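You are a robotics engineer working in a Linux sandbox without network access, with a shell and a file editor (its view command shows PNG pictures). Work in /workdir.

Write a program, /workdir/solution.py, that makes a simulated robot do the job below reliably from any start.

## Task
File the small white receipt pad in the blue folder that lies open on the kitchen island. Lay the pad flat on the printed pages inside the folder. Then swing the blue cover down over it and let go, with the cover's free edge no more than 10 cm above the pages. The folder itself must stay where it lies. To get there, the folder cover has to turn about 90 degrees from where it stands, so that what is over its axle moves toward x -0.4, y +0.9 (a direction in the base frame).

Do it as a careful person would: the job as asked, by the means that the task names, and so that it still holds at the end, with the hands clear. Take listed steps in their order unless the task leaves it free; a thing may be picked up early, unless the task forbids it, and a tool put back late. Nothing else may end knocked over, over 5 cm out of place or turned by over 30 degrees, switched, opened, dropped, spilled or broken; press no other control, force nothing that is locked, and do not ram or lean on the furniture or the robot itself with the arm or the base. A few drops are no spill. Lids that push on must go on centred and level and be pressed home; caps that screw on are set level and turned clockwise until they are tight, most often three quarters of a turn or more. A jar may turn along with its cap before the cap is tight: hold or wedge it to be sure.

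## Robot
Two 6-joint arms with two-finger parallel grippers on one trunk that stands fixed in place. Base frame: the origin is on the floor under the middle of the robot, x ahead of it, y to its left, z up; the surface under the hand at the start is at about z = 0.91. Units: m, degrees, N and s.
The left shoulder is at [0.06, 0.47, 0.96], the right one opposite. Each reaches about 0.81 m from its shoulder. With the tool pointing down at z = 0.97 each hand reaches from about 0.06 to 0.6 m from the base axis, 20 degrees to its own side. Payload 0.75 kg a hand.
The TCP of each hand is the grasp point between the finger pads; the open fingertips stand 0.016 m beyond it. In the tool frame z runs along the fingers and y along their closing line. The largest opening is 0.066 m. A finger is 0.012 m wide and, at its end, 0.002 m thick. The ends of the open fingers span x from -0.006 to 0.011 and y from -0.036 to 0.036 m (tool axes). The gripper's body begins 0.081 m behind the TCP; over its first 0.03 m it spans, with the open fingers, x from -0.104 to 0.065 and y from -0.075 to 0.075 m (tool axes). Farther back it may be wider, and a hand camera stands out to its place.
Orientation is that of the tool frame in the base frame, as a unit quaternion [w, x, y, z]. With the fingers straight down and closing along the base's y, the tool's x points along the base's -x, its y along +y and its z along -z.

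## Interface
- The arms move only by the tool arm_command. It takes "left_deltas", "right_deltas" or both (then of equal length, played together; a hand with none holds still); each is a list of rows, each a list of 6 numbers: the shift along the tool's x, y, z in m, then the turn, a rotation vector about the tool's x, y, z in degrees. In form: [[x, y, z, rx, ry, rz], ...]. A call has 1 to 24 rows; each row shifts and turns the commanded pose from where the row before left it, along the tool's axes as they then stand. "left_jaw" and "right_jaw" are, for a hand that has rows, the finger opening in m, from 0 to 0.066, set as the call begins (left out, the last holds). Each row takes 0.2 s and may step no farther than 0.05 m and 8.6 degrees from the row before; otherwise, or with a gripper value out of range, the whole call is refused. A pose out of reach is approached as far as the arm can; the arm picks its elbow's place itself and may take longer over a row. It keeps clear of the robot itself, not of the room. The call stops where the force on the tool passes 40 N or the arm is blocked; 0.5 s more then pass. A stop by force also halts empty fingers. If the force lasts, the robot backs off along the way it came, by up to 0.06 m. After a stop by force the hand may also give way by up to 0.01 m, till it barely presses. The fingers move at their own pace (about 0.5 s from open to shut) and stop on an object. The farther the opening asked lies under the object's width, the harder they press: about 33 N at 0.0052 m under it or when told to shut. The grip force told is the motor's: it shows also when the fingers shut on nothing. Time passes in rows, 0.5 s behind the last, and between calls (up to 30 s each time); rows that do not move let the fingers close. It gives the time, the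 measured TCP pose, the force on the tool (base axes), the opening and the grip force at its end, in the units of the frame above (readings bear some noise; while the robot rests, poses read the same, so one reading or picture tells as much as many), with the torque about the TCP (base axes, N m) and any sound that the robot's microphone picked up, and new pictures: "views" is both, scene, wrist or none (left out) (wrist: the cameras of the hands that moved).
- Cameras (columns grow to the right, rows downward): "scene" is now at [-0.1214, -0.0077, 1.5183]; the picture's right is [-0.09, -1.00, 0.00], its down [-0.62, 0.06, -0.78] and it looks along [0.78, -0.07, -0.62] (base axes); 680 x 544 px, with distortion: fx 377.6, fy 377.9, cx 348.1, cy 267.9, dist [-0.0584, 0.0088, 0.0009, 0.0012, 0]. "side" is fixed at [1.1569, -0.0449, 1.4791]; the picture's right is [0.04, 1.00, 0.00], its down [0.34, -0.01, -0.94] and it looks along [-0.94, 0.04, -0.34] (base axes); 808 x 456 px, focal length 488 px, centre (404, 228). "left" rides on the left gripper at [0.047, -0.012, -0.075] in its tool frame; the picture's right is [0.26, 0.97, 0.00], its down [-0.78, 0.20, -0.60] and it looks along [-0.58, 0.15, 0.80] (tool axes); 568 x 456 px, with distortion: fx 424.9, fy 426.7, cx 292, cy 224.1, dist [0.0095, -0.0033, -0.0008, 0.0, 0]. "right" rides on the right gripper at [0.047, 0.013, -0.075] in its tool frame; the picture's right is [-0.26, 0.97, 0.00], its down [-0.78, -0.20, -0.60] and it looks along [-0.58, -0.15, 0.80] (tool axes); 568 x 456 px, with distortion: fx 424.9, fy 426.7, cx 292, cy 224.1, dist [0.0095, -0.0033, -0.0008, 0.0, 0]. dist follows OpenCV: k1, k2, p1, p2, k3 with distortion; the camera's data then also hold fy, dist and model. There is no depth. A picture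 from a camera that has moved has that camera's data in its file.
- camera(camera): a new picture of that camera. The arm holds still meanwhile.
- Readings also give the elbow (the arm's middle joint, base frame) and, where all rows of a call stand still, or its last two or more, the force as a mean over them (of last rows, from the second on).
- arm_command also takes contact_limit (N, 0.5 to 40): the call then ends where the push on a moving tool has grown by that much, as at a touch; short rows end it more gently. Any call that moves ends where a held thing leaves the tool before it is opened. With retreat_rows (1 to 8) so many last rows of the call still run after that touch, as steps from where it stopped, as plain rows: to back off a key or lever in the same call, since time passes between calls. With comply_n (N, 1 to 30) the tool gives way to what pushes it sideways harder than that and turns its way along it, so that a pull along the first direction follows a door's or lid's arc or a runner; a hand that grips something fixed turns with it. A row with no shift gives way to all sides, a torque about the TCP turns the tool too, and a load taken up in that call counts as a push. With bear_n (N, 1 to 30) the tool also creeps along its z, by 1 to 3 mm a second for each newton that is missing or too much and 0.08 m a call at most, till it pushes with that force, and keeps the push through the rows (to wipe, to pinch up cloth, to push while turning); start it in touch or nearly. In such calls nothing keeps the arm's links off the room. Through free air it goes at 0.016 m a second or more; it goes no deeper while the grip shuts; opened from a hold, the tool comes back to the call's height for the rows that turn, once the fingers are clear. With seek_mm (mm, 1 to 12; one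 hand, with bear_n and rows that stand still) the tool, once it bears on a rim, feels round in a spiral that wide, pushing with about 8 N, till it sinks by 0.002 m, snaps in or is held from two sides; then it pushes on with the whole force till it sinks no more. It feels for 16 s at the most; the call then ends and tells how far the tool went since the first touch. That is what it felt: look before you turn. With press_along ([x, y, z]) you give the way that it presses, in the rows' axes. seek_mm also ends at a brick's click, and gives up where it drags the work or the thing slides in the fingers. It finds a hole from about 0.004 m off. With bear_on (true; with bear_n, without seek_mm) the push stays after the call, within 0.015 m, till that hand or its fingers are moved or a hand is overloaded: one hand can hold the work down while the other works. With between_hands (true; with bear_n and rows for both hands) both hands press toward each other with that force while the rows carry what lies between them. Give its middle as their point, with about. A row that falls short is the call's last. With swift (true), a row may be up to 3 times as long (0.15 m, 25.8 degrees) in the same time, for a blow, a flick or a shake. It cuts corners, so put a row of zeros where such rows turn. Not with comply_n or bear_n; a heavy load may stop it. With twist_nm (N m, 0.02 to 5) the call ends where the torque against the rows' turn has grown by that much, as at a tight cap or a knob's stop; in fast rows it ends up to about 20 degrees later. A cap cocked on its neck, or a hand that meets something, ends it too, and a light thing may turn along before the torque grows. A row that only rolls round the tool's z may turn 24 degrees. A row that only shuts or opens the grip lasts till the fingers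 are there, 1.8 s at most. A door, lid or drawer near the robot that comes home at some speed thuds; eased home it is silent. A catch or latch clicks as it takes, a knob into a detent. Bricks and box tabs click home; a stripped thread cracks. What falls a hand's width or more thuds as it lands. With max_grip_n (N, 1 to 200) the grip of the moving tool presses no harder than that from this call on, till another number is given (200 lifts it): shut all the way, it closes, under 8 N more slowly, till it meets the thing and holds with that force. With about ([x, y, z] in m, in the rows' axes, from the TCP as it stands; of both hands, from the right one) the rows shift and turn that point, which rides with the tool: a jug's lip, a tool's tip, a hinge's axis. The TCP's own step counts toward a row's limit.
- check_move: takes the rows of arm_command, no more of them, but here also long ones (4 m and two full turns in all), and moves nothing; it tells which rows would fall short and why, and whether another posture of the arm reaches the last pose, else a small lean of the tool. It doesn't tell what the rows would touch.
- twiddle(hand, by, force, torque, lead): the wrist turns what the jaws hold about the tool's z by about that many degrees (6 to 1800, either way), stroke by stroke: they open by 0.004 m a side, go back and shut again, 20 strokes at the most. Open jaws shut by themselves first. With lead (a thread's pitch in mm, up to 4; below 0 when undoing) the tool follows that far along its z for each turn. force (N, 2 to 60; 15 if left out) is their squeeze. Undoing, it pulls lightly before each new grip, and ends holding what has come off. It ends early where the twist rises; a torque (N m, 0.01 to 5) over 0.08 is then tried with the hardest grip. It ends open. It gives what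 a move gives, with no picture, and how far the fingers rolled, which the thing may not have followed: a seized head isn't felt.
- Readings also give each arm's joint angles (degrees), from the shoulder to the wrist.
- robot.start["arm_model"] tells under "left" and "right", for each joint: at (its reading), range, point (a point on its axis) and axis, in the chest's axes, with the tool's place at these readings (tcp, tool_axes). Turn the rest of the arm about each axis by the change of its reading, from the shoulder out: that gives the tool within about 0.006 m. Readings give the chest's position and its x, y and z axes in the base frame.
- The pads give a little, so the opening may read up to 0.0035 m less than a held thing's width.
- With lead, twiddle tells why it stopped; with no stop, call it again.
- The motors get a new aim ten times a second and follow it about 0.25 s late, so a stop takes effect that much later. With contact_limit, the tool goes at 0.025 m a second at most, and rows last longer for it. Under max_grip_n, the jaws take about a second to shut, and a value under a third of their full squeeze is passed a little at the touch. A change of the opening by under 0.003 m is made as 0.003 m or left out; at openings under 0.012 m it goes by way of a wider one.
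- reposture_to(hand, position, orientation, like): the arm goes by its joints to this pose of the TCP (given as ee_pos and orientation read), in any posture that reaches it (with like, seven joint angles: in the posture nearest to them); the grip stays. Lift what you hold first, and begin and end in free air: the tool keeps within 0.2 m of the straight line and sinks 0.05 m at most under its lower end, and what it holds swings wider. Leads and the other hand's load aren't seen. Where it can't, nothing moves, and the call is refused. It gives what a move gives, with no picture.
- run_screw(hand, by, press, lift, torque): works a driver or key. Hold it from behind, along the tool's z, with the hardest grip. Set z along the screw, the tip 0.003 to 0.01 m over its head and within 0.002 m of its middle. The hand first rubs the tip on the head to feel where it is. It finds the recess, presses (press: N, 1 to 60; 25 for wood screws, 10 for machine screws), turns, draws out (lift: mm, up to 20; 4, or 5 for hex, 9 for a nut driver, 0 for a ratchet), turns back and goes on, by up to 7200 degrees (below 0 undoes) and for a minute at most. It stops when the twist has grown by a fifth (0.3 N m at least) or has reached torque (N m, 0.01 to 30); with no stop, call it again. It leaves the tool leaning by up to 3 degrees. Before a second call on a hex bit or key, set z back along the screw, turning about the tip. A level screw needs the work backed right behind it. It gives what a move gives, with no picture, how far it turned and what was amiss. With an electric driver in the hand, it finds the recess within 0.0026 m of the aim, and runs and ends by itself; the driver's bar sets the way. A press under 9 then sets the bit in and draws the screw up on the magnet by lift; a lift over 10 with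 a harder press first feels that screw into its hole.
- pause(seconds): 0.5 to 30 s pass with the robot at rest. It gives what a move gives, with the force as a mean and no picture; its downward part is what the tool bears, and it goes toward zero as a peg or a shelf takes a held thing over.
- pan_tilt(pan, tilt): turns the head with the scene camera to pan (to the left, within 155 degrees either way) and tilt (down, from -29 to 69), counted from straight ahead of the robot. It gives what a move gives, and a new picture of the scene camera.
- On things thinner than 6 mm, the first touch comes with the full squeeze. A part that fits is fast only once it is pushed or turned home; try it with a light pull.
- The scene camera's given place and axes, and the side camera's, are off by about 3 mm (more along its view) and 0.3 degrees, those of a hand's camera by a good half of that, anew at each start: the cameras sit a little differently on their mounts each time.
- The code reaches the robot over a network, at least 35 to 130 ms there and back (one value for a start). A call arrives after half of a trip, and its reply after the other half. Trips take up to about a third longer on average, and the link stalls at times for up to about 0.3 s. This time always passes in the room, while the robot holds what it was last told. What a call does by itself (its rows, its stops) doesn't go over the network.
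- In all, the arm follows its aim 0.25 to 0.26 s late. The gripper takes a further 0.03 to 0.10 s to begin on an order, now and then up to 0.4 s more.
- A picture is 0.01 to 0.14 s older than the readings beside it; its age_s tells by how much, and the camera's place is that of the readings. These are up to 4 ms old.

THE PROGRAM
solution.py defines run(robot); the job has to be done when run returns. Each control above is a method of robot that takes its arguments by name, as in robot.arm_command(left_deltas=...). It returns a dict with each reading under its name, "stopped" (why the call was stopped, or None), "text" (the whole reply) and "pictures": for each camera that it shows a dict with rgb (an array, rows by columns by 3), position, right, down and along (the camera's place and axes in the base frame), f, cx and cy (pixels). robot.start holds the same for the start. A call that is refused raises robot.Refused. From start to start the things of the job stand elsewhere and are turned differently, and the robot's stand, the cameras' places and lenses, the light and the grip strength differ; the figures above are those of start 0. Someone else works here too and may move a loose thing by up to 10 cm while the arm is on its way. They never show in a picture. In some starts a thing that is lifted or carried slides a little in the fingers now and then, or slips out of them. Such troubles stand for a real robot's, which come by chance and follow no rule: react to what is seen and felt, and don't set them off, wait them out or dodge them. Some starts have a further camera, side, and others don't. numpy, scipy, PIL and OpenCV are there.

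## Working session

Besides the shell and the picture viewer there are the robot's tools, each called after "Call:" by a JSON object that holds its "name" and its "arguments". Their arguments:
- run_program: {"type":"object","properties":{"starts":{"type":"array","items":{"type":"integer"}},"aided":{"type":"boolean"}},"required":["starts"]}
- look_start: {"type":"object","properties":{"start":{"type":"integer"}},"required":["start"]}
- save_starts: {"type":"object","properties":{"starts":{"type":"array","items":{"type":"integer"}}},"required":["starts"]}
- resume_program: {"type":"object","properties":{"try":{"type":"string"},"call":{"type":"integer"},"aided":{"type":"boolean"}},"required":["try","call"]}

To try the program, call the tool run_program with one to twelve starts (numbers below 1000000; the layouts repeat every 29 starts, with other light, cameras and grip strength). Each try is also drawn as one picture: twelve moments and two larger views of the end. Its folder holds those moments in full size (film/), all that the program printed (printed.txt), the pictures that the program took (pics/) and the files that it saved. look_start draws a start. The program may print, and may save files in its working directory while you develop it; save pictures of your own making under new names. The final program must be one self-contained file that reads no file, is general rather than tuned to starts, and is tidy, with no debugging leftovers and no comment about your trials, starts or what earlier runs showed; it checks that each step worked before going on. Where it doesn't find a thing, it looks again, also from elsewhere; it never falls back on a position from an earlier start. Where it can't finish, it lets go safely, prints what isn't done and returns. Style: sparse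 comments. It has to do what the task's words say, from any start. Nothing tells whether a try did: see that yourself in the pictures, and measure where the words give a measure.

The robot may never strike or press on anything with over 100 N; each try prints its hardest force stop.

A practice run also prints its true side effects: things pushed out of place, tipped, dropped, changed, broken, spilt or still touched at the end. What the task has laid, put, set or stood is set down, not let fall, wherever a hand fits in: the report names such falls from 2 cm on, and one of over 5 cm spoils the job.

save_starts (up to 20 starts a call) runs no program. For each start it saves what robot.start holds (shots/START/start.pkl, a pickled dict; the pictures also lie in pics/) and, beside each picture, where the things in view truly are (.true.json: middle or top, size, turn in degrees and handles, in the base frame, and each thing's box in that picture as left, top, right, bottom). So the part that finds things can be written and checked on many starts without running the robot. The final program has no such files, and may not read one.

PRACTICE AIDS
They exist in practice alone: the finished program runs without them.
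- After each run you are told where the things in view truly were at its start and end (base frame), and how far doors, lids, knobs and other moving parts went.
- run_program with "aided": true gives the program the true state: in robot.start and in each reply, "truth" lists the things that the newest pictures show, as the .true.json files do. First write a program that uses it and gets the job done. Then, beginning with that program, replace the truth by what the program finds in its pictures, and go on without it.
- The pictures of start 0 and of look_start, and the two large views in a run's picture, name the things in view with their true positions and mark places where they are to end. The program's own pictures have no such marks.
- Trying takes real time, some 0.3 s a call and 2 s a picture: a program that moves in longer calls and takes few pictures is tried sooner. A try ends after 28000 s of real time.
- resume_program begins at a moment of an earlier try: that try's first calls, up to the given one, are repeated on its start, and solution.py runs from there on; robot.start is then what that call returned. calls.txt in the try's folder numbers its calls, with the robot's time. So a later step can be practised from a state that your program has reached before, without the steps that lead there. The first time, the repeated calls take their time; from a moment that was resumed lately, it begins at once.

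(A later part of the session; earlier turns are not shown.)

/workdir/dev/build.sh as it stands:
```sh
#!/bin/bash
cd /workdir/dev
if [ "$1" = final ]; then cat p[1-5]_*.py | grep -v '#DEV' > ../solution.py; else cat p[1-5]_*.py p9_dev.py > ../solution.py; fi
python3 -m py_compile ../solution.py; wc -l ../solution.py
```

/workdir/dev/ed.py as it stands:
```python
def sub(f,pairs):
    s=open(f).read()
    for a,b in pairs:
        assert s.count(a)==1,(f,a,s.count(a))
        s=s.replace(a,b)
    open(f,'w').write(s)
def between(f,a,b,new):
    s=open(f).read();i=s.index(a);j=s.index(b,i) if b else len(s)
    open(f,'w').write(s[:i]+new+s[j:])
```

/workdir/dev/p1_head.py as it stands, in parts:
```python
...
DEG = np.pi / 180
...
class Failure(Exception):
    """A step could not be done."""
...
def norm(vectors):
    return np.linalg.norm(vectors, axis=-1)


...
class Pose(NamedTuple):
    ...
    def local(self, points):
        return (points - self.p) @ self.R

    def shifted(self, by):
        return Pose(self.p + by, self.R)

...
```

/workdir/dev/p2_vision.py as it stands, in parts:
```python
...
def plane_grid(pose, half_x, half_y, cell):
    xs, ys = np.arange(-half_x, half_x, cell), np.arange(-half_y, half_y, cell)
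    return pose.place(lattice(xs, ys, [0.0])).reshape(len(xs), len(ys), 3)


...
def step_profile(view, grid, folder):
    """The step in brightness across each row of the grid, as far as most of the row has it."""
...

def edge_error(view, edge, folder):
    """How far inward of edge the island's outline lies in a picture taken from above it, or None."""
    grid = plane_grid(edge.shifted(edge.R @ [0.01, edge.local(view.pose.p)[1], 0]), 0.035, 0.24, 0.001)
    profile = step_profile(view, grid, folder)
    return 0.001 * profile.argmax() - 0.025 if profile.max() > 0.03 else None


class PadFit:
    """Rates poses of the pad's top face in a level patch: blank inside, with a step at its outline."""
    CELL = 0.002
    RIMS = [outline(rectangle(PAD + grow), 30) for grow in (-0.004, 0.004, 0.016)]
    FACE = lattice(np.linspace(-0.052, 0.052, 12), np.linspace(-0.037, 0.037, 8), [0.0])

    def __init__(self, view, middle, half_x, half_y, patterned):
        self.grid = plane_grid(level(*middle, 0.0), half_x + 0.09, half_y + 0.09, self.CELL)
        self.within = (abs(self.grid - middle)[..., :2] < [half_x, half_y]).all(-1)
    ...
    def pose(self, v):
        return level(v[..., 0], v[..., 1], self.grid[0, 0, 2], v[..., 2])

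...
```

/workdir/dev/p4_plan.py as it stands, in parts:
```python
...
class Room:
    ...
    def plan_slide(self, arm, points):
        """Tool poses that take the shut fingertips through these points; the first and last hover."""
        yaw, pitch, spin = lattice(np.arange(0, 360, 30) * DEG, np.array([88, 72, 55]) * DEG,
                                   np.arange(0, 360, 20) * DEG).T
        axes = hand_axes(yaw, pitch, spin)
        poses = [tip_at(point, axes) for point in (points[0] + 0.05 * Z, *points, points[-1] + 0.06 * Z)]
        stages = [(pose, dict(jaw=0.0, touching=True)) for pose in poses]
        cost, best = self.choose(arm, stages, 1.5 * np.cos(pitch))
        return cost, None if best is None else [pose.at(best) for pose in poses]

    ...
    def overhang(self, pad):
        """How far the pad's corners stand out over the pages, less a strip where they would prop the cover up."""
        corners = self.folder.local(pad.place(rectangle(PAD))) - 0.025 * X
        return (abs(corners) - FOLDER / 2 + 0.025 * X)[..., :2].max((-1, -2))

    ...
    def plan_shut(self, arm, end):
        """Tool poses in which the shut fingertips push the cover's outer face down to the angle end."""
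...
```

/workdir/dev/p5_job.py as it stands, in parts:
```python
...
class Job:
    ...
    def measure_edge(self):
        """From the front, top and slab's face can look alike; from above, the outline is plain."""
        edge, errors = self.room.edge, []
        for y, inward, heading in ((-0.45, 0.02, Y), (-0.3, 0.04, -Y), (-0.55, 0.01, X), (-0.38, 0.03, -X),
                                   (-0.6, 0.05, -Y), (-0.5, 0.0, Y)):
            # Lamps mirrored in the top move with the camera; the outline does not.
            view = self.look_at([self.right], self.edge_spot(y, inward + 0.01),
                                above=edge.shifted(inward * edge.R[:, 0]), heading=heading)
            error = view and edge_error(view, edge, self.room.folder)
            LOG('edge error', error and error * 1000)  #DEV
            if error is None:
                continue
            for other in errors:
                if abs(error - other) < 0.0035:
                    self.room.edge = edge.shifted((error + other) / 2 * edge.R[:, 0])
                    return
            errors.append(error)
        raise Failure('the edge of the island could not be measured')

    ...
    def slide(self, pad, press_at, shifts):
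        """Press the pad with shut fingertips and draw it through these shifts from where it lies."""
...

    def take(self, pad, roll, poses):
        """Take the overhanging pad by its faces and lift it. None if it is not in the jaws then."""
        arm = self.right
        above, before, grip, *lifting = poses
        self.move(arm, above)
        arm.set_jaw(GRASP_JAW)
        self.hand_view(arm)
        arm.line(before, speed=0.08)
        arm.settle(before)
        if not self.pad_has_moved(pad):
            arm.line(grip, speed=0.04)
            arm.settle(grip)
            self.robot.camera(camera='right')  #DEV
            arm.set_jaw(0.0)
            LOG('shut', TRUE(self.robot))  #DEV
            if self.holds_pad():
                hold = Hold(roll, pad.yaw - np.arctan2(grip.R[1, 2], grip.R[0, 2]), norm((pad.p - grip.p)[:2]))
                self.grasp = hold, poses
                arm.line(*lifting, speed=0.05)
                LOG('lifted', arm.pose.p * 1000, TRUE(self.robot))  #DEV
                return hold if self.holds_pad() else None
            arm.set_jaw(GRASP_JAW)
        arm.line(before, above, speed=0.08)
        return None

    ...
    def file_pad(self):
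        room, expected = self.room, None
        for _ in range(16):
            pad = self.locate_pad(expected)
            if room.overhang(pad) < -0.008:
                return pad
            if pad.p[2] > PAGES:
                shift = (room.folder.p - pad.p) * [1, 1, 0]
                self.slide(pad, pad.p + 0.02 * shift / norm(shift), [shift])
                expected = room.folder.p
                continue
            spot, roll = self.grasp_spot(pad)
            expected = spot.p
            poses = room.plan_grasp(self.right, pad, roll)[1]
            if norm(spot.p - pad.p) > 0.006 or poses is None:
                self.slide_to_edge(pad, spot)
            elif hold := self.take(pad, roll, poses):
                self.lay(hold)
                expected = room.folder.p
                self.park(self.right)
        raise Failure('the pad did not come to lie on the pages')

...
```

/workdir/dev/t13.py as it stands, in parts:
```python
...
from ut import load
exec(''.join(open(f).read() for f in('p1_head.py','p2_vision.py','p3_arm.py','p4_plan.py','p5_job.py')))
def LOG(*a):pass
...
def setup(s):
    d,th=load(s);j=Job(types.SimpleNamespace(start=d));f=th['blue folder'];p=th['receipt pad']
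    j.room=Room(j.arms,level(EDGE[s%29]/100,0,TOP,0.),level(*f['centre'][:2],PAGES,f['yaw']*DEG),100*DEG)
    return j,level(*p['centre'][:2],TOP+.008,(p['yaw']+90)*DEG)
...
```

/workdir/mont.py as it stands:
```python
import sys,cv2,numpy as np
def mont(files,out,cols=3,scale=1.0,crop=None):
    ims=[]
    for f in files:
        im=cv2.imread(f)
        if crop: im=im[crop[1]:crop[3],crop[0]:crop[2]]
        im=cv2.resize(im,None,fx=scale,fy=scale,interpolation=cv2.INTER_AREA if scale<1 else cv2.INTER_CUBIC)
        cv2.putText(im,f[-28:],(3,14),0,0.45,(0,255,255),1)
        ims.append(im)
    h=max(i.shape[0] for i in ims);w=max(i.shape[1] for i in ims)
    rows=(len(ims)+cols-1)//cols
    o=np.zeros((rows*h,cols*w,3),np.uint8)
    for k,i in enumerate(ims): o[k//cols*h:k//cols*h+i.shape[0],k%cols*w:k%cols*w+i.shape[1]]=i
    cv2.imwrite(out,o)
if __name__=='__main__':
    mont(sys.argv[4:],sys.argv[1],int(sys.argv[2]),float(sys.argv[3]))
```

View /workdir/runs/011_start12/film.png

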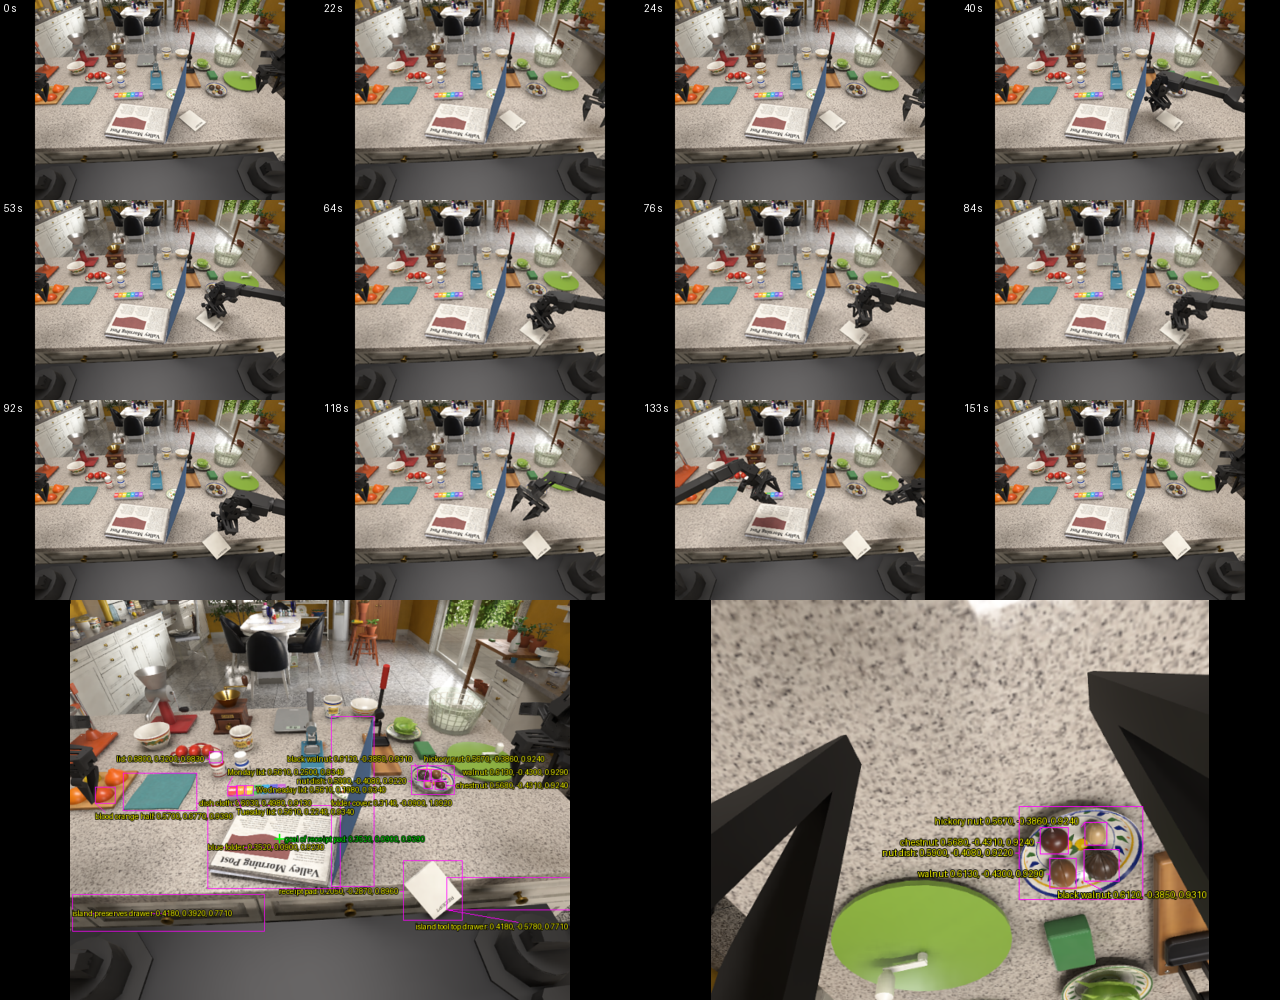

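```bash
cd /workdir; grep -h 'edge error' runs/011_*/log.txt | tr '\n' ' '; python3 mont.py /tmp/m.png 3 0.75 $(ls runs/011_start12/pics/*_right.png | sed -n 3,5p); tail -32 runs/011_start7/log.txt | cut -c1-150
```

```text
edge error -22.00 edge error 1.00 edge error -22.00 edge error 4.00 edge error 5.00 edge error 5.00 edge error 5.00 edge error 6.00 edge error 6.00     . 131.40 r [ 546   91 1001] err [ 0  0 -5] lag 18 F 23 gap 6.90  
    . 133.20 r [ 547   91 1010] err [ 2 -1  0] lag 29 F 15 gap 6.90  
    . 134.60 r [ 545   91 1001] err [ 1 -1 -5] lag 29 F 33 gap 6.90  
rest [ 545.5   91.5 1001.4] TRUE [0.563, 0.132, 0.975] yaw -61.0 tilt 28 z [0.936, 1.014]
    . 136.10 r [ 544   92 1000] err [ 0 -1 -6] lag 29 F 27 gap 20.00  
    . 137.40 r [ 544   91 1000] err [ 0 -1 -6] lag 30 F 21 gap 35.20  
    . 138.80 r [ 544   91 1000] err [ 0 -1 -6] lag 30 F 17 gap 50.10  
    . 140.20 r [545  91 998] err [ 1 -2 -9] lag 32 F 30 gap 66.00  
open TRUE [0.559, 0.127, 0.958] yaw -64.0 tilt 14 z [0.936, 0.98]
    . 142.30 r [536  76 976] err [ 0  0 -8] lag 31 F 31 gap 66.00  
    . 143.80 r [535  76 988] err [-1  0 -3] lag 31 F 11 gap 66.00  
    . 145.80 r [535  75 983] err [-2  0 -6] lag 9 F 16 gap 66.00  
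low TRUE [0.557, 0.123, 0.949] yaw -65.0 tilt 9 z [0.936, 0.962]
    . 148.70 r [520  50 981] err [ -2   1 -11] lag 31 F 29 gap 66.00  
out TRUE [0.556, 0.122, 0.94] yaw -65.0 tilt 0 z [0.936, 0.944]
    . 150.60 r [ 513   39 1029] err [ 0  2 -9] lag 36 F 8 gap 66.00  
    . 155.40 r [ 293 -469 1155] err [-1  1 -2] lag 4 F 13 gap 66.00  
folder [594.1 167.7 936. ] -0.64 101.04
  view 13
pad scene 0.30 0.16 [ 817.1 -169.8  918. ] -7.10
TRUE [0.556, 0.122, 0.94] yaw -65.0 tilt 0 z [0.936, 0.944]
    . 160.30 l [ 540  215 1092] err [1 2 0] lag 3 F 22 gap 66.00  
no sight
  view 14
pad hand 0.19 0.79 [562.8 117.4 944. ] 26.40
  view 15
pad scene 0.31 0.16 [ 812.3 -176.   918. ] 165.09
    . 166.50 l [ 564  185 1095] err [ 1  1 -7] lag 21 F 24 gap 66.00  
sight left [ 3.2 -5.3 -3.5] [ 1.   0.2 -2.9]
  view 16
pad hand 0.13 0.72 [558.  120.5 944. ] 24.37
    . 173.50 l [ 302  466 1156] err [ 0 -2 -1] lag 4 F 12 gap 66.00  
```

View /tmp/m.png

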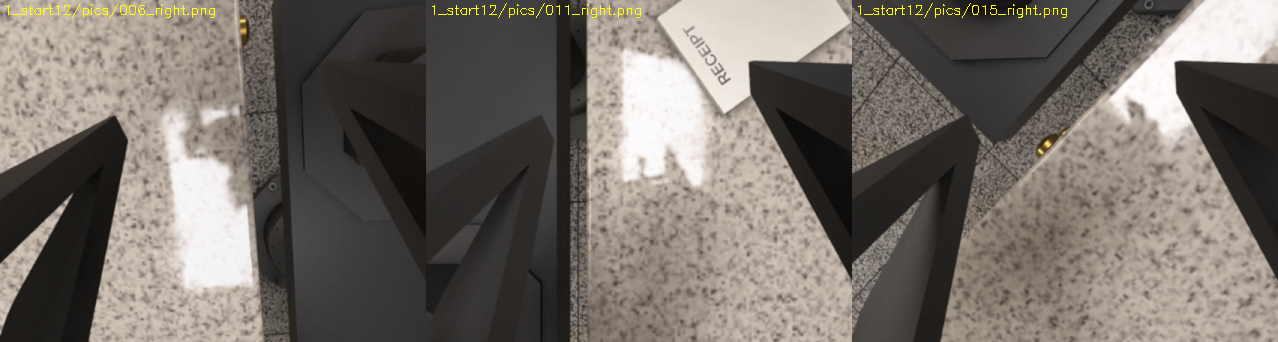

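```bash
cd /workdir/dev && python3 - <<'E'
from ed import *
between('p2_vision.py',"def edge_error(","class PadFit",'''def edge_offsets(view, edge, folder):
    """How far inward of edge the steps to brighter lie, in a picture taken from above it."""
    grid = plane_grid(edge.shifted(edge.R @ [0.018, edge.local(view.pose.p)[1], 0]), 0.028, 0.24, 0.001)
    return 0.001 * find_peaks(step_profile(view, grid, folder), height=0.03, distance=4)[0] - 0.01


''')
between('p5_job.py',"            error = view and edge_error","        raise Failure('the edge of",'''            offsets = edge_offsets(view, edge, self.room.folder) if view else []
            LOG('edge error', np.array(offsets) * 1000)  #DEV
            agreed = [(one + other) / 2 for one, other in product(offsets, earlier) if abs(one - other) < 0.0035]
            if agreed:
                self.room.edge = edge.shifted(max(agreed) * edge.R[:, 0])
                return
            earlier.extend(offsets)
''')
sub('p5_job.py',[("edge, errors = self.room.edge, []","edge, earlier = self.room.edge, []"),
("""                shift = (room.folder.p - pad.p) * [1, 1, 0]
                self.slide(pad, pad.p + 0.02 * shift / norm(shift), [shift])
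""","""                self.slide_inward(pad)
"""),
("    def take(self, pad",'''    def slide_inward(self, pad):
        """Draw a pad that lies on the rim of the pages toward their middle, as far as it needs."""
        shifts = np.linspace(0.3, 1, 8)[:, None] * (self.room.folder.p - pad.p) * [1, 1, 0]
        shift = shifts[np.maximum(self.room.overhang(pad.shifted(shifts)), -0.025).argmin()]
        self.slide(pad, pad.p, [shift])

    def take(self, pad'''),
])
sub('p4_plan.py',[("np.arange(0, 360, 30) * DEG, np.array([88, 72, 55]) * DEG","np.arange(0, 360, 15) * DEG, np.array([88, 72, 55, 42, 32]) * DEG")])
E
./build.sh; cat > t14.py <<'E'
from t13 import *
j,pad=setup(7);p=np.array([.556,.122,.944])
for a in j.arms:
    c,P=j.room.plan_slide(a,[p,p+[.022,.036,0]]);print(c,P and P[0].R[:,2])
for s in (7,14,16,18,21,23,24,26):
    j,pad=setup(s);t=time.time();print(s,['%.1f'%j.room.plan_shut(a,e*DEG)[0] for a in j.arms for e in (8,45)],end=' ');j.room.angle=45*DEG;print(['%.1f'%j.room.plan_shut(a,8*DEG)[0] for a in j.arms],'%.0fs'%(time.time()-t))
E
python3 t14.py
```

```text
1209 ../solution.py
1.97186989763023 [-0.    -0.743 -0.669]
inf None
7 ['1.0', '0.7', 'inf', '2.2'] ['0.9', '3.7'] 5s
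14 ['inf', 'inf', '2.0', '1.1'] ['1.2', '2.1'] 4s
16 ['3.5', '3.8', 'inf', 'inf'] ['0.8', '2.4'] 3s
18 ['3.0', '3.5', 'inf', 'inf'] ['0.6', '2.0'] 3s
21 ['2.3', '1.3', '3.0', '3.2'] ['2.3', '1.1'] 3s
23 ['2.9', '2.9', '1.6', '0.9'] ['0.7', '1.5'] 6s
24 ['1.0', '0.7', '1.8', '1.0'] ['0.9', '1.8'] 6s
26 ['0.9', '0.7', '1.5', '1.1'] ['0.5', '1.4'] 8s
```

Call:
{"name": "run_program", "arguments": {"starts": [12,7,16,23], "aided": true}}

```text
start 12: the program ran to its end; ended at 225 s after 139 calls; force stops 0; side effects: none; picture: runs/012_start12/film.png
truly, at the start (base frame, m): receipt pad middle [0.351, -0.195, 0.914], turned 126.0 degrees; blue folder middle [0.352, 0.09, 0.923], turned 78.0 degrees; folder cover middle [0.314, -0.09, 1.092], turned to 100.0 degrees (shut 0.0, open 170.0); chestnut middle [0.568, -0.431, 0.924], turned -90.0 degrees; hickory nut middle [0.567, -0.386, 0.924], turned -90.0 degrees; nut dish middle [0.59, -0.408, 0.922], turned -90.0 degrees; dish cloth middle [0.603, 0.498, 0.913], its own corners [[0.514, 0.591, 0.913], [0.509, 0.414, 0.913], [0.686, 0.407, 0.913], [0.692, 0.584, 0.913]], 100% lying open; walnut middle [0.613, -0.43, 0.929], turned -90.0 degrees; black walnut middle [0.612, -0.385, 0.931], turned -90.0 degrees; blood orange half middle [0.57, 0.677, 0.939], turned -90.0 degrees; Monday lid middle [0.561, 0.25, 0.934], turned to -0.0 degrees (shut 0.0, open 125.0); island preserves drawer middle [0.418, 0.392, 0.771], slid to 0.0 (shut 0.0, open 0.368); island tool top drawer middle [0.418, -0.578, 0.771], slid to 0.0 (shut 0.0, open 0.368); Tuesday lid middle [0.561, 0.224, 0.934], turned to -0.0 degrees (shut 0.0, open 125.0); Wednesday lid middle [0.561, 0.198, 0.934], turned to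 -0.0 degrees (shut 0.0, open 125.0); lid middle [0.68, 0.32, 0.983], turned -90.0 degrees
truly, at the end (base frame, m): receipt pad middle [0.365, 0.101, 0.94], turned 133.0 degrees; blue folder middle [0.352, 0.09, 0.923], turned 78.0 degrees; folder cover middle [0.352, 0.089, 0.958], turned to 7.1 degrees (shut 0.0, open 170.0); chestnut middle [0.568, -0.431, 0.924], turned -90.0 degrees; hickory nut middle [0.567, -0.386, 0.924], turned -90.0 degrees; nut dish middle [0.59, -0.408, 0.922], turned -90.0 degrees; dish cloth middle [0.603, 0.498, 0.913], its own corners [[0.514, 0.591, 0.913], [0.509, 0.414, 0.913], [0.686, 0.407, 0.913], [0.692, 0.584, 0.913]], 100% lying open; walnut middle [0.613, -0.43, 0.929], turned -90.0 degrees; black walnut middle [0.612, -0.385, 0.931], turned -90.0 degrees; blood orange half middle [0.57, 0.677, 0.939], turned -90.0 degrees; Monday lid middle [0.561, 0.25, 0.934], turned to -0.0 degrees (shut 0.0, open 125.0); island preserves drawer middle [0.418, 0.392, 0.771], slid to 0.0 (shut 0.0, open 0.368); island tool top drawer middle [0.418, -0.578, 0.771], slid to 0.0 (shut 0.0, open 0.368); Tuesday lid middle [0.561, 0.224, 0.934], turned to -0.0 degrees (shut 0.0, open 125.0); Wednesday lid middle [0.561, 0.198, 0.934], turned to -0.0 degrees (shut 0.0, open 125.0); lid middle [0.68, 0.32, 0.983], turned -90.0 degrees
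truly, parts that move: folder cover turns from 0 (shut) to 170 (open) degrees: 100 at the start, 7.1 to 100 on the way, 7.1 at the end; Monday lid turns from 0 (shut) to 125 (open) degrees: -0 at the start, -0 to -0 on the way, -0 at the end; island preserves drawer slides from 0 (shut) to 368 (open) mm: 0 at the start, 0 to 0 on the way, 0 at the end; island tool top drawer slides from 0 (shut) to 368 (open) mm: 0 at the start, 0 to 0 on the way, 0 at the end; Tuesday lid turns from 0 (shut) to 125 (open) degrees: -0 at the start, -0 to -0 on the way, -0 at the end; Wednesday lid turns from 0 (shut) to 125 (open) degrees: -0 at the start, -0 to -0 on the way, -0 at the end; island pill drawer slides from 0 (shut) to 368 (open) mm: 0 at the start, 0 to 0 on the way, 0 at the end; Sunday lid turns from 0 (shut) to 125 (open) degrees: -0 at the start, -0 to -0 on the way, -0 at the end
Done: the pad is filed, and the free edge of the cover is 4 cm above the pages.

start 7: the program ran to its end; ended at 587 s after 380 calls; force stops 0; side effects: none; picture: runs/012_start7/film.png
truly, at the start (base frame, m): receipt pad middle [0.549, -0.232, 0.914], turned -126.0 degrees; blue folder middle [0.589, 0.176, 0.923], turned 2.0 degrees; folder cover middle [0.405, 0.17, 1.092], turned to 100.0 degrees (shut 0.0, open 170.0)
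truly, at the end (base frame, m): receipt pad middle [0.554, 0.12, 0.94], turned -65.0 degrees; blue folder middle [0.589, 0.176, 0.923], turned 2.0 degrees; folder cover middle [0.405, 0.17, 1.091], turned to 100.3 degrees (shut 0.0, open 170.0)
truly, parts that move: folder cover turns from 0 (shut) to 170 (open) degrees: 100 at the start, 100 to 100.3 on the way, 100.3 at the end; island tool top drawer slides from 0 (shut) to 368 (open) mm: 0 at the start, 0 to 0 on the way, 0 at the end; island pill drawer slides from 0 (shut) to 368 (open) mm: 0 at the start, 0 to 0 on the way, 0 at the end; Sunday lid turns from 0 (shut) to 125 (open) degrees: -0 at the start, -0 to -0 on the way, -0 at the end; Saturday lid turns from 0 (shut) to 125 (open) degrees: -0 at the start, -0 to -0 on the way, -0 at the end; Friday lid turns from 0 (shut) to 125 (open) degrees: -0 at the start, -0 to -0 on the way, -0 at the end; Thursday lid turns from 0 (shut) to 125 (open) degrees: -0 at the start, -0 to -0 on the way, -0 at the end; Wednesday lid turns from 0 (shut) to 125 (open) degrees: -0 at the start, -0 to -0 on the way, -0 at the end
Not done: lay the pad on the pages and shut the cover (the pad did not come to lie on the pages).

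start 16: the program ran to its end; ended at 196 s after 119 calls; force stops 0; side effects: none; picture: runs/012_start16/film.png
truly, at the start (base frame, m): receipt pad middle [0.415, -0.25, 0.914], turned -24.0 degrees; blue folder middle [0.344, 0.172, 0.923], turned -174.0 degrees; folder cover middle [0.527, 0.191, 1.092], turned to 100.0 degrees (shut 0.0, open 170.0); Monday lid middle [0.561, 0.355, 0.934], turned to -0.0 degrees (shut 0.0, open 125.0); Tuesday lid middle [0.561, 0.329, 0.934], turned to -0.0 degrees (shut 0.0, open 125.0); chestnut middle [0.568, -0.326, 0.924], turned -90.0 degrees; island preserves drawer middle [0.418, 0.492, 0.771], slid to 0.0 (shut 0.0, open 0.368); island tool top drawer middle [0.418, -0.478, 0.771], slid to 0.0 (shut 0.0, open 0.368); weekly pill box middle [0.562, 0.277, 0.921], turned -90.0 degrees; hickory nut middle [0.567, -0.281, 0.924], turned -90.0 degrees; dish cloth middle [0.603, 0.598, 0.913], its own corners [[0.514, 0.691, 0.913], [0.509, 0.514, 0.913], [0.686, 0.507, 0.913], [0.692, 0.684, 0.913]], 100% lying open; nut dish middle [0.59, -0.303, 0.922], turned -90.0 degrees; walnut middle [0.613, -0.325, 0.929], turned -90.0 degrees; lid middle [0.68, 0.42, 0.983], turned -90.0 degrees; black walnut middle [0.612, -0.28, 0.931], turned -90.0 degrees; lid middle [0.68, 0.335, 0.983], turned -90.0 degrees
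truly, at the end (base frame, m): receipt pad middle [0.362, 0.18, 0.94], turned 27.0 degrees; blue folder middle [0.344, 0.172, 0.923], turned -174.0 degrees; folder cover middle [0.346, 0.172, 0.965], turned to 9.7 degrees (shut 0.0, open 170.0); Monday lid middle [0.561, 0.355, 0.934], turned to -0.0 degrees (shut 0.0, open 125.0); Tuesday lid middle [0.561, 0.329, 0.934], turned to -0.0 degrees (shut 0.0, open 125.0); Wednesday lid middle [0.561, 0.303, 0.934], turned to -0.0 degrees (shut 0.0, open 125.0); chestnut middle [0.568, -0.326, 0.924], turned -90.0 degrees; Thursday lid middle [0.561, 0.277, 0.934], turned to -0.0 degrees (shut 0.0, open 125.0); island tool top drawer middle [0.418, -0.478, 0.771], slid to 0.0 (shut 0.0, open 0.368); hickory nut middle [0.567, -0.281, 0.924], turned -90.0 degrees; island preserves drawer middle [0.418, 0.492, 0.771], slid to 0.0 (shut 0.0, open 0.368); weekly pill box middle [0.562, 0.277, 0.921], turned -90.0 degrees; Friday lid middle [0.561, 0.251, 0.934], turned to -0.0 degrees (shut 0.0, open 125.0); dish cloth middle [0.603, 0.598, 0.913], its own corners [[0.514, 0.691, 0.913], [0.509, 0.514, 0.913], [0.686, 0.507, 0.913], [0.692, 0.684, 0.913]], 100% lying open; nut dish middle [0.59, -0.303, 0.922], turned -90.0 degrees; walnut middle [0.613, -0.325, 0.929], turned -90.0 degrees
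truly, parts that move: folder cover turns from 0 (shut) to 170 (open) degrees: 100 at the start, 9.7 to 100 on the way, 9.7 at the end; Monday lid turns from 0 (shut) to 125 (open) degrees: -0 at the start, -0 to -0 on the way, -0 at the end; Tuesday lid turns from 0 (shut) to 125 (open) degrees: -0 at the start, -0 to -0 on the way, -0 at the end; island preserves drawer slides from 0 (shut) to 368 (open) mm: 0 at the start, 0 to 0 on the way, 0 at the end; island tool top drawer slides from 0 (shut) to 368 (open) mm: 0 at the start, 0 to 0 on the way, 0 at the end; island pill drawer slides from 0 (shut) to 368 (open) mm: 0 at the start, 0 to 0 on the way, 0 at the end; island tool second drawer slides from 0 (shut) to 368 (open) mm: 0 at the start, 0 to 0 on the way, 0 at the end; salad spinner crank turns from 0 (shut) to 360 (open) degrees: 0 at the start, 0 to 0 on the way, 0 at the end
Done: the pad is filed, and the free edge of the cover is 6 cm above the pages.

start 23: the program ran to its end; ended at 197 s after 119 calls; force stops 0; side effects: none; picture: runs/012_start23/film.png
truly, at the start (base frame, m): receipt pad middle [0.438, -0.167, 0.914], turned -83.0 degrees; blue folder middle [0.34, 0.13, 0.923], turned 70.0 degrees; folder cover middle [0.277, -0.042, 1.092], turned to 100.0 degrees (shut 0.0, open 170.0); Monday lid middle [0.561, 0.35, 0.934], turned to -0.0 degrees (shut 0.0, open 125.0); Tuesday lid middle [0.561, 0.324, 0.934], turned to -0.0 degrees (shut 0.0, open 125.0); chestnut middle [0.568, -0.331, 0.924], turned -90.0 degrees; Wednesday lid middle [0.561, 0.298, 0.934], turned to -0.0 degrees (shut 0.0, open 125.0); Thursday lid middle [0.561, 0.272, 0.934], turned to -0.0 degrees (shut 0.0, open 125.0);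 hickory nut middle [0.567, -0.286, 0.924], turned -90.0 degrees; island tool top drawer middle [0.418, -0.478, 0.771], slid to 0.0 (shut 0.0, open 0.368); island preserves drawer middle [0.418, 0.492, 0.771], slid to 0.0 (shut 0.0, open 0.368); weekly pill box middle [0.562, 0.272, 0.921], turned -90.0 degrees; dish cloth middle [0.603, 0.598, 0.913], its own corners [[0.514, 0.691, 0.913], [0.509, 0.514, 0.913], [0.686, 0.507, 0.913], [0.692, 0.684, 0.913]], 100% lying open; Friday lid middle [0.561, 0.246, 0.934], turned to -0.0 degrees (shut 0.0, open 125.0); nut dish middle [0.59, -0.308, 0.922], turned -90.0 degrees; walnut middle [0.613, -0.33, 0.929], turned -90.0 degrees
truly, at the end (base frame, m): receipt pad middle [0.336, 0.133, 0.94], turned -77.0 degrees; blue folder middle [0.34, 0.13, 0.923], turned 70.0 degrees; folder cover middle [0.277, -0.043, 1.092], turned to 100.0 degrees (shut 0.0, open 170.0); Monday lid middle [0.561, 0.35, 0.934], turned to -0.0 degrees (shut 0.0, open 125.0); Tuesday lid middle [0.561, 0.324, 0.934], turned to -0.0 degrees (shut 0.0, open 125.0); chestnut middle [0.568, -0.331, 0.924], turned -90.0 degrees; Wednesday lid middle [0.561, 0.298, 0.934], turned to -0.0 degrees (shut 0.0, open 125.0); Thursday lid middle [0.561, 0.272, 0.934], turned to -0.0 degrees (shut 0.0, open 125.0); hickory nut middle [0.567, -0.286, 0.924], turned -90.0 degrees; island preserves drawer middle [0.418, 0.492, 0.771], slid to 0.0 (shut 0.0, open 0.368); island tool top drawer middle [0.418, -0.478, 0.771], slid to 0.0 (shut 0.0, open 0.368); weekly pill box middle [0.562, 0.272, 0.921], turned -90.0 degrees; dish cloth middle [0.603, 0.598, 0.913], its own corners [[0.514, 0.691, 0.913], [0.509, 0.514, 0.913], [0.686, 0.507, 0.913], [0.692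, 0.684, 0.913]], 100% lying open; Friday lid middle [0.561, 0.246, 0.934], turned to -0.0 degrees (shut 0.0, open 125.0); nut dish middle [0.59, -0.308, 0.922], turned -90.0 degrees; walnut middle [0.613, -0.33, 0.929], turned -90.0 degrees
truly, parts that move: folder cover turns from 0 (shut) to 170 (open) degrees: 100 at the start, 100 to 100 on the way, 100 at the end; Monday lid turns from 0 (shut) to 125 (open) degrees: -0 at the start, -0 to -0 on the way, -0 at the end; Tuesday lid turns from 0 (shut) to 125 (open) degrees: -0 at the start, -0 to -0 on the way, -0 at the end; Wednesday lid turns from 0 (shut) to 125 (open) degrees: -0 at the start, -0 to -0 on the way, -0 at the end; Thursday lid turns from 0 (shut) to 125 (open) degrees: -0 at the start, -0 to -0 on the way, -0 at the end; island tool top drawer slides from 0 (shut) to 368 (open) mm: 0 at the start, 0 to 0 on the way, 0 at the end; island preserves drawer slides from 0 (shut) to 368 (open) mm: 0 at the start, 0 to 0 on the way, 0 at the end; Friday lid turns from 0 (shut) to 125 (open) degrees: -0 at the start, -0 to -0 on the way, -0 at the end
Not done: lay the pad on the pages and shut the cover (the folder is no longer seen).
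```

```bash
cd /workdir; grep -v '^folder' runs/012_start7/log.txt | grep -v '^  view' | cut -c1-130 | awk '/^out/{f=1} f' | sed -n 8,42p; echo; grep '^folder' runs/012_start23/log.txt; tail -4 runs/012_start23/log.txt; python3 mont.py /tmp/m.png 2 1 runs/012_start23/pics/000_scene.png $(ls runs/012_start23/pics/*_scene.png | tail -1)
```

```text
pad hand 0.15 0.79 [559.8 114.4 944. ] 26.71
pad scene 0.30 0.16 [ 811.5 -174.6  918. ] 158.70
    . 124.00 l [ 562  182 1094] err [ 2  1 -7] lag 22 F 25 gap 66.00  
sight left [ 3.  -5.2 -3.6] [ 1.   0.1 -2.7]
pad hand 0.12 0.70 [555.1 117.6 944. ] 23.83
    . 129.40 l [ 557  130 1005] err [2 1 1] lag 3 F 23 gap 66.00  
    . 131.00 l [ 557  128 1005] err [ 2 -1  1] lag 3 F 2 gap 0.00  
    . 133.20 l [554 129 957] err [-1  0 -3] lag 1 F 7 gap 0.00  
moved? 0.16 0.06 [76.7  5.9  0. ]
    . 134.90 l [554 129 957] err [-1  0 -1] lag 2 F 6 gap 0.00  
    . 136.10 l [553 129 956] err [-1  0  0] lag 2 F 6 gap 0.00  
    . 137.30 l [554 129 955] err [-1  0  1] lag 3 F 9 gap 0.00  
    . 139.70 l [591 177 955] err [-3 -2  0] lag 3 F 22 gap 0.00  
    . 140.90 l [593 178 955] err [-3 -3  1] lag 4 F 23 gap 0.00  
slid [-0.7 -1.4  0.6]
    . 143.10 l [594 179 963] err [ 2  1 -7] lag 28 F 8 gap 0.00  
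    . 144.40 l [ 597  179 1009] err [2 0 1] lag 3 F 28 gap 0.00  
pad scene 0.30 0.16 [ 817. -170.  918.] -7.11
TRUE [0.553, 0.119, 0.94] yaw -65.0 tilt 0 z [0.936, 0.944]
    . 147.70 l [ 558  226 1086] err [ 3  1 -7] lag 20 F 25 gap 0.00  
    . 149.30 l [ 556  226 1086] err [ 1  2 -7] lag 20 F 27 gap 65.80  
no sight
pad hand 0.17 0.77 [554.1 117.8 944. ] 24.26
pad scene 0.30 0.15 [ 812.4 -176.   918. ] 165.28
    . 155.70 l [ 555  185 1095] err [ 0  1 -6] lag 19 F 23 gap 65.80  
sight left [-0.   0.  -0.1] [ 0.  -0.  -0.2]
pad hand 0.14 0.73 [554.8 117.4 944. ] 24.08
    . 161.20 l [ 555  130 1005] err [1 1 1] lag 3 F 22 gap 65.80  
    . 162.80 l [ 555  130 1005] err [1 1 1] lag 2 F 11 gap 0.00  
    . 164.90 l [554 130 959] err [ 0  1 -1] lag 2 F 7 gap 0.00  
moved? 0.15 0.06 [62.6  6.3  0. ]
    . 166.80 l [553 130 957] err [-1  1 -1] lag 2 F 7 gap 0.00  
    . 167.90 l [553 130 956] err [-1  1 -1] lag 3 F 6 gap 0.00  
    . 169.10 l [553 130 955] err [-1  1  1] lag 4 F 5 gap 0.00  
    . 170.30 l [554 129 955] err [-1  0  3] lag 6 F 6 gap 0.00  

folder [339.7 133.7 936. ] 70.62 100.45 edge [216.7  33.7 910. ] 0.00
folder [339.8 133.8 936. ] 70.63 100.46
folder [339.8 133.7 936. ] 70.63 100.43
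folder [340.  133.5 936. ] 70.68 100.39
folder [339.8 133.7 936. ] 70.62 100.45
folder [339.8 133.8 936. ] 70.56 100.47
folder [341.8 133.2 936. ] 70.87 100.46
slid [-1.6  0.2 -0.6]
    . 190.60 l [337 131 970] err [ 2  0 -6] lag 18 F 7 gap 0.00  
    . 191.90 l [ 339  130 1008] err [ 2 -1 -6] lag 16 F 7 gap 0.00  
    . 196.70 l [ 301  469 1156] err [ 1 -1 -1] lag 5 F 13 gap 0.00  
```

View /tmp/m.png

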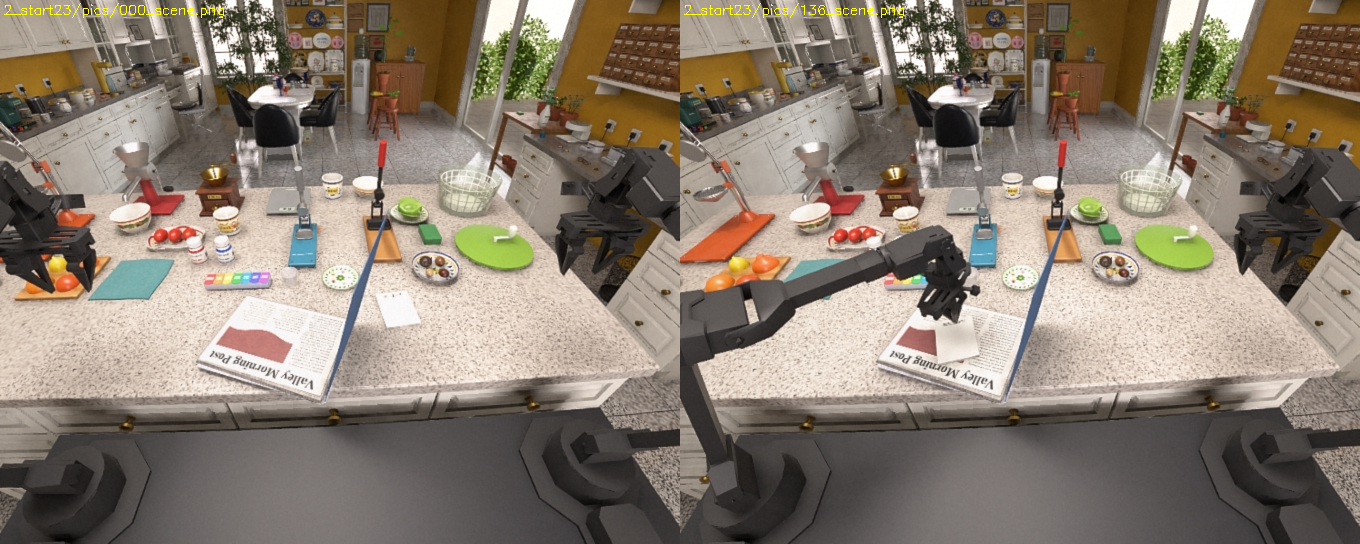

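```bash
cd /workdir; grep -B4 '^slid' runs/012_start7/log.txt | cut -c1-90 | sed -n 19,48p; echo; grep -B8 '^slid' runs/012_start23/log.txt | tail -9 | cut -c1-90; grep -n TRUE runs/012_start23/log.txt | tail -4; sed -n 68,84p runs/012_start7/calls.txt | cut -c1-120; ls runs/012_start7/pics | tr '\n' ' ' | sed 's/[0-9a-z_]*.json //g' | cut -c1-900
```

```text
    . 202.20 l [553 131 955] err [-1  2  1] lag 4 F 6 gap 0.00  
    . 203.30 l [553 130 955] err [-1  2  3] lag 6 F 5 gap 0.00  
    . 205.70 l [591 174 955] err [-2 -2  2] lag 5 F 22 gap 0.00  
    . 206.90 l [592 176 954] err [-2 -2  2] lag 5 F 23 gap 0.00  
slid [-0.9 -0.4  2.3]
--
    . 235.00 l [553 131 955] err [-1  2  1] lag 4 F 6 gap 0.00  
    . 236.20 l [554 130 955] err [-1  1  3] lag 6 F 8 gap 0.00  
    . 238.60 l [591 175 954] err [-2 -2  2] lag 5 F 22 gap 0.00  
    . 239.80 l [592 177 955] err [-2 -2  2] lag 5 F 23 gap 0.00  
slid [-0.3 -0.4  2.4]
--
    . 269.80 l [554 129 954] err [0 0 2] lag 5 F 13 gap 0.00  
    . 271.00 l [554 129 954] err [0 0 4] lag 7 F 8 gap 0.00  
    . 273.40 l [592 176 954] err [-1 -2  4] lag 7 F 23 gap 0.00  
    . 274.60 l [592 177 954] err [-2 -4  4] lag 7 F 22 gap 0.00  
slid [-0.9 -1.8  4.2]
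--
    . 304.10 l [555 131 955] err [1 2 3] lag 7 F 9 gap 0.00  
    . 305.30 l [555 131 955] err [1 2 5] lag 8 F 10 gap 0.00  
    . 307.70 l [591 175 955] err [-2 -2  4] lag 7 F 21 gap 0.00  
    . 308.90 l [592 176 955] err [-2 -2  4] lag 7 F 23 gap 0.00  
slid [-0.3 -0.8  4.4]
--
    . 338.30 l [555 131 955] err [0 2 3] lag 6 F 7 gap 0.00  
    . 339.50 l [556 130 955] err [1 1 5] lag 8 F 6 gap 0.00  
    . 341.90 l [591 176 955] err [-1 -2  4] lag 7 F 23 gap 0.00  
    . 343.10 l [593 177 954] err [-1 -2  4] lag 7 F 22 gap 0.00  
slid [ 0.2 -0.7  4.2]
--

    . 180.20 l [ 296  112 1009] err [ 1  0 -1] lag 2 F 6 gap 0.00  
    . 182.30 l [294 114 962] err [-1  2 -3] lag 1 F 6 gap 0.00  
  view 16
moved? 0.42 0.33 [-1.7  7.2  0. ]
    . 184.10 l [294 114 961] err [ 0  1 -2] lag 2 F 6 gap 0.00  
    . 185.30 l [294 113 961] err [0 1 0] lag 4 F 18 gap 0.00  
    . 187.20 l [331 130 961] err [-6 -1 -1] lag 5 F 17 gap 0.00  
    . 188.60 l [335 131 961] err [-6  0 -1] lag 5 F 15 gap 0.00  
slid [-1.6  0.2 -0.6]
110:open TRUE [0.324, 0.121, 0.953] yaw -75.0 tilt 12 z [0.936, 0.969]
114:low TRUE [0.321, 0.121, 0.948] yaw -75.0 tilt 8 z [0.936, 0.961]
116:out TRUE [0.295, 0.115, 0.95] yaw -77.0 tilt 9 z [0.936, 0.963]
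123:TRUE [0.294, 0.116, 0.94] yaw -78.0 tilt 0 z [0.936, 0.944]
68 114.3 s camera
69 117.7 s arm_command
70 118.8 s pause
71 118.9 s camera
72 120.3 s camera
73 124.0 s arm_command
74 125.1 s pause
75 125.1 s camera
76 129.4 s arm_command
77 131.0 s arm_command
78 133.2 s arm_command
79 133.3 s camera
80 134.9 s arm_command
81 136.1 s arm_command
82 137.3 s arm_command
83 139.7 s arm_command
84 140.9 s arm_command
000_left.png 000_right.png 000_scene.png 000_side.png 002_right.png 006_right.png 011_right.png 012_scene.png 013_scene.png 016_right.png 021_scene.png 032_scene.png 033_scene.png 037_right.png 045_right.png 048_scene.png 050_right.png 052_scene.png 054_scene.png 055_scene.png 060_scene.png 063_scene.png 069_scene.png 074_scene.png 076_scene.png 080_scene.png 081_scene.png 084_left.png 085_scene.png 088_left.png 093_scene.png 102_scene.png 103_scene.png 107_left.png 108_scene.png 111_left.png 116_scene.png 126_scene.png 127_scene.png 131_left.png 132_scene.png 135_left.png 140_scene.png 150_scene.png 151_scene.png 155_left.png 156_scene.png 159_left.png 164_scene.png 174_scene.png 175_scene.png 179_left.png 180_scene.png 183_left.png 188_scene.png 198_scene.png 199_scene.png 203_left.png 204_scene.png 207_left.png 211_scene.png 221_scene.png 222_scene.png 226_left.png 227_scene.png 230_l
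```

```bash
cd /workdir/dev; cat > t14.py <<'E'
from t13 import *
j,pad=setup(7);p=np.array([.556,.122,.944])
c,P=j.room.plan_slide(j.left,[p,p+[.035,.05,0]]);print(c,P[0].R)
E
python3 t14.py; sed -n 100,117p ../runs/012_start23/log.txt; python3 ../mont.py /tmp/m.png 2 1 ../runs/012_start7/pics/088_left.png ../runs/012_start7/pics/050_right.png
```

```text
2.031755728733695 [[-0.643  0.766 -0.   ]
 [ 0.513  0.43  -0.743]
 [-0.569 -0.478 -0.669]]
    . 134.20 r [ 295  120 1016] err [ 1  1 -9] lag 6 F 11 gap 7.00  
carried [ 295.6  120.5 1016. ] TRUE [0.331, 0.123, 0.998] yaw -75.0 tilt 28 z [0.965, 1.03]
    . 136.50 r [296 118 988] err [ 2 -1 -7] lag 3 F 9 gap 7.00  
    . 138.00 r [297 121 993] err [ 4  0 -7] lag 10 F 33 gap 7.00  
    . 139.80 r [294 119 985] err [  3   0 -16] lag 33 F 7 gap 7.00  
rest [294.2 119.5 985.5] TRUE [0.329, 0.122, 0.968] yaw -75.0 tilt 28 z [0.936, 1.0]
    . 141.00 r [293 119 985] err [  2   0 -16] lag 33 F 20 gap 20.00  
    . 142.40 r [293 119 985] err [  2   0 -16] lag 33 F 19 gap 35.10  
    . 143.70 r [293 119 985] err [  2   0 -16] lag 33 F 20 gap 50.10  
    . 145.30 r [293 119 985] err [  2   0 -16] lag 33 F 19 gap 66.00  
open TRUE [0.324, 0.121, 0.953] yaw -75.0 tilt 12 z [0.936, 0.969]
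    . 147.10 r [281 118 976] err [ 2  1 -9] lag 28 F 14 gap 66.00  
    . 148.50 r [281 116 978] err [  4   0 -14] lag 37 F 10 gap 66.00  
    . 150.00 r [279 117 980] err [  4   1 -17] lag 21 F 22 gap 66.00  
low TRUE [0.321, 0.121, 0.948] yaw -75.0 tilt 8 z [0.936, 0.961]
    . 152.60 r [248 113 985] err [  2   2 -15] lag 31 F 34 gap 66.00  
out TRUE [0.295, 0.115, 0.95] yaw -77.0 tilt 9 z [0.936, 0.963]
    . 154.30 r [ 237  112 1025] err [  3   3 -13] lag 34 F 9 gap 66.00  
```

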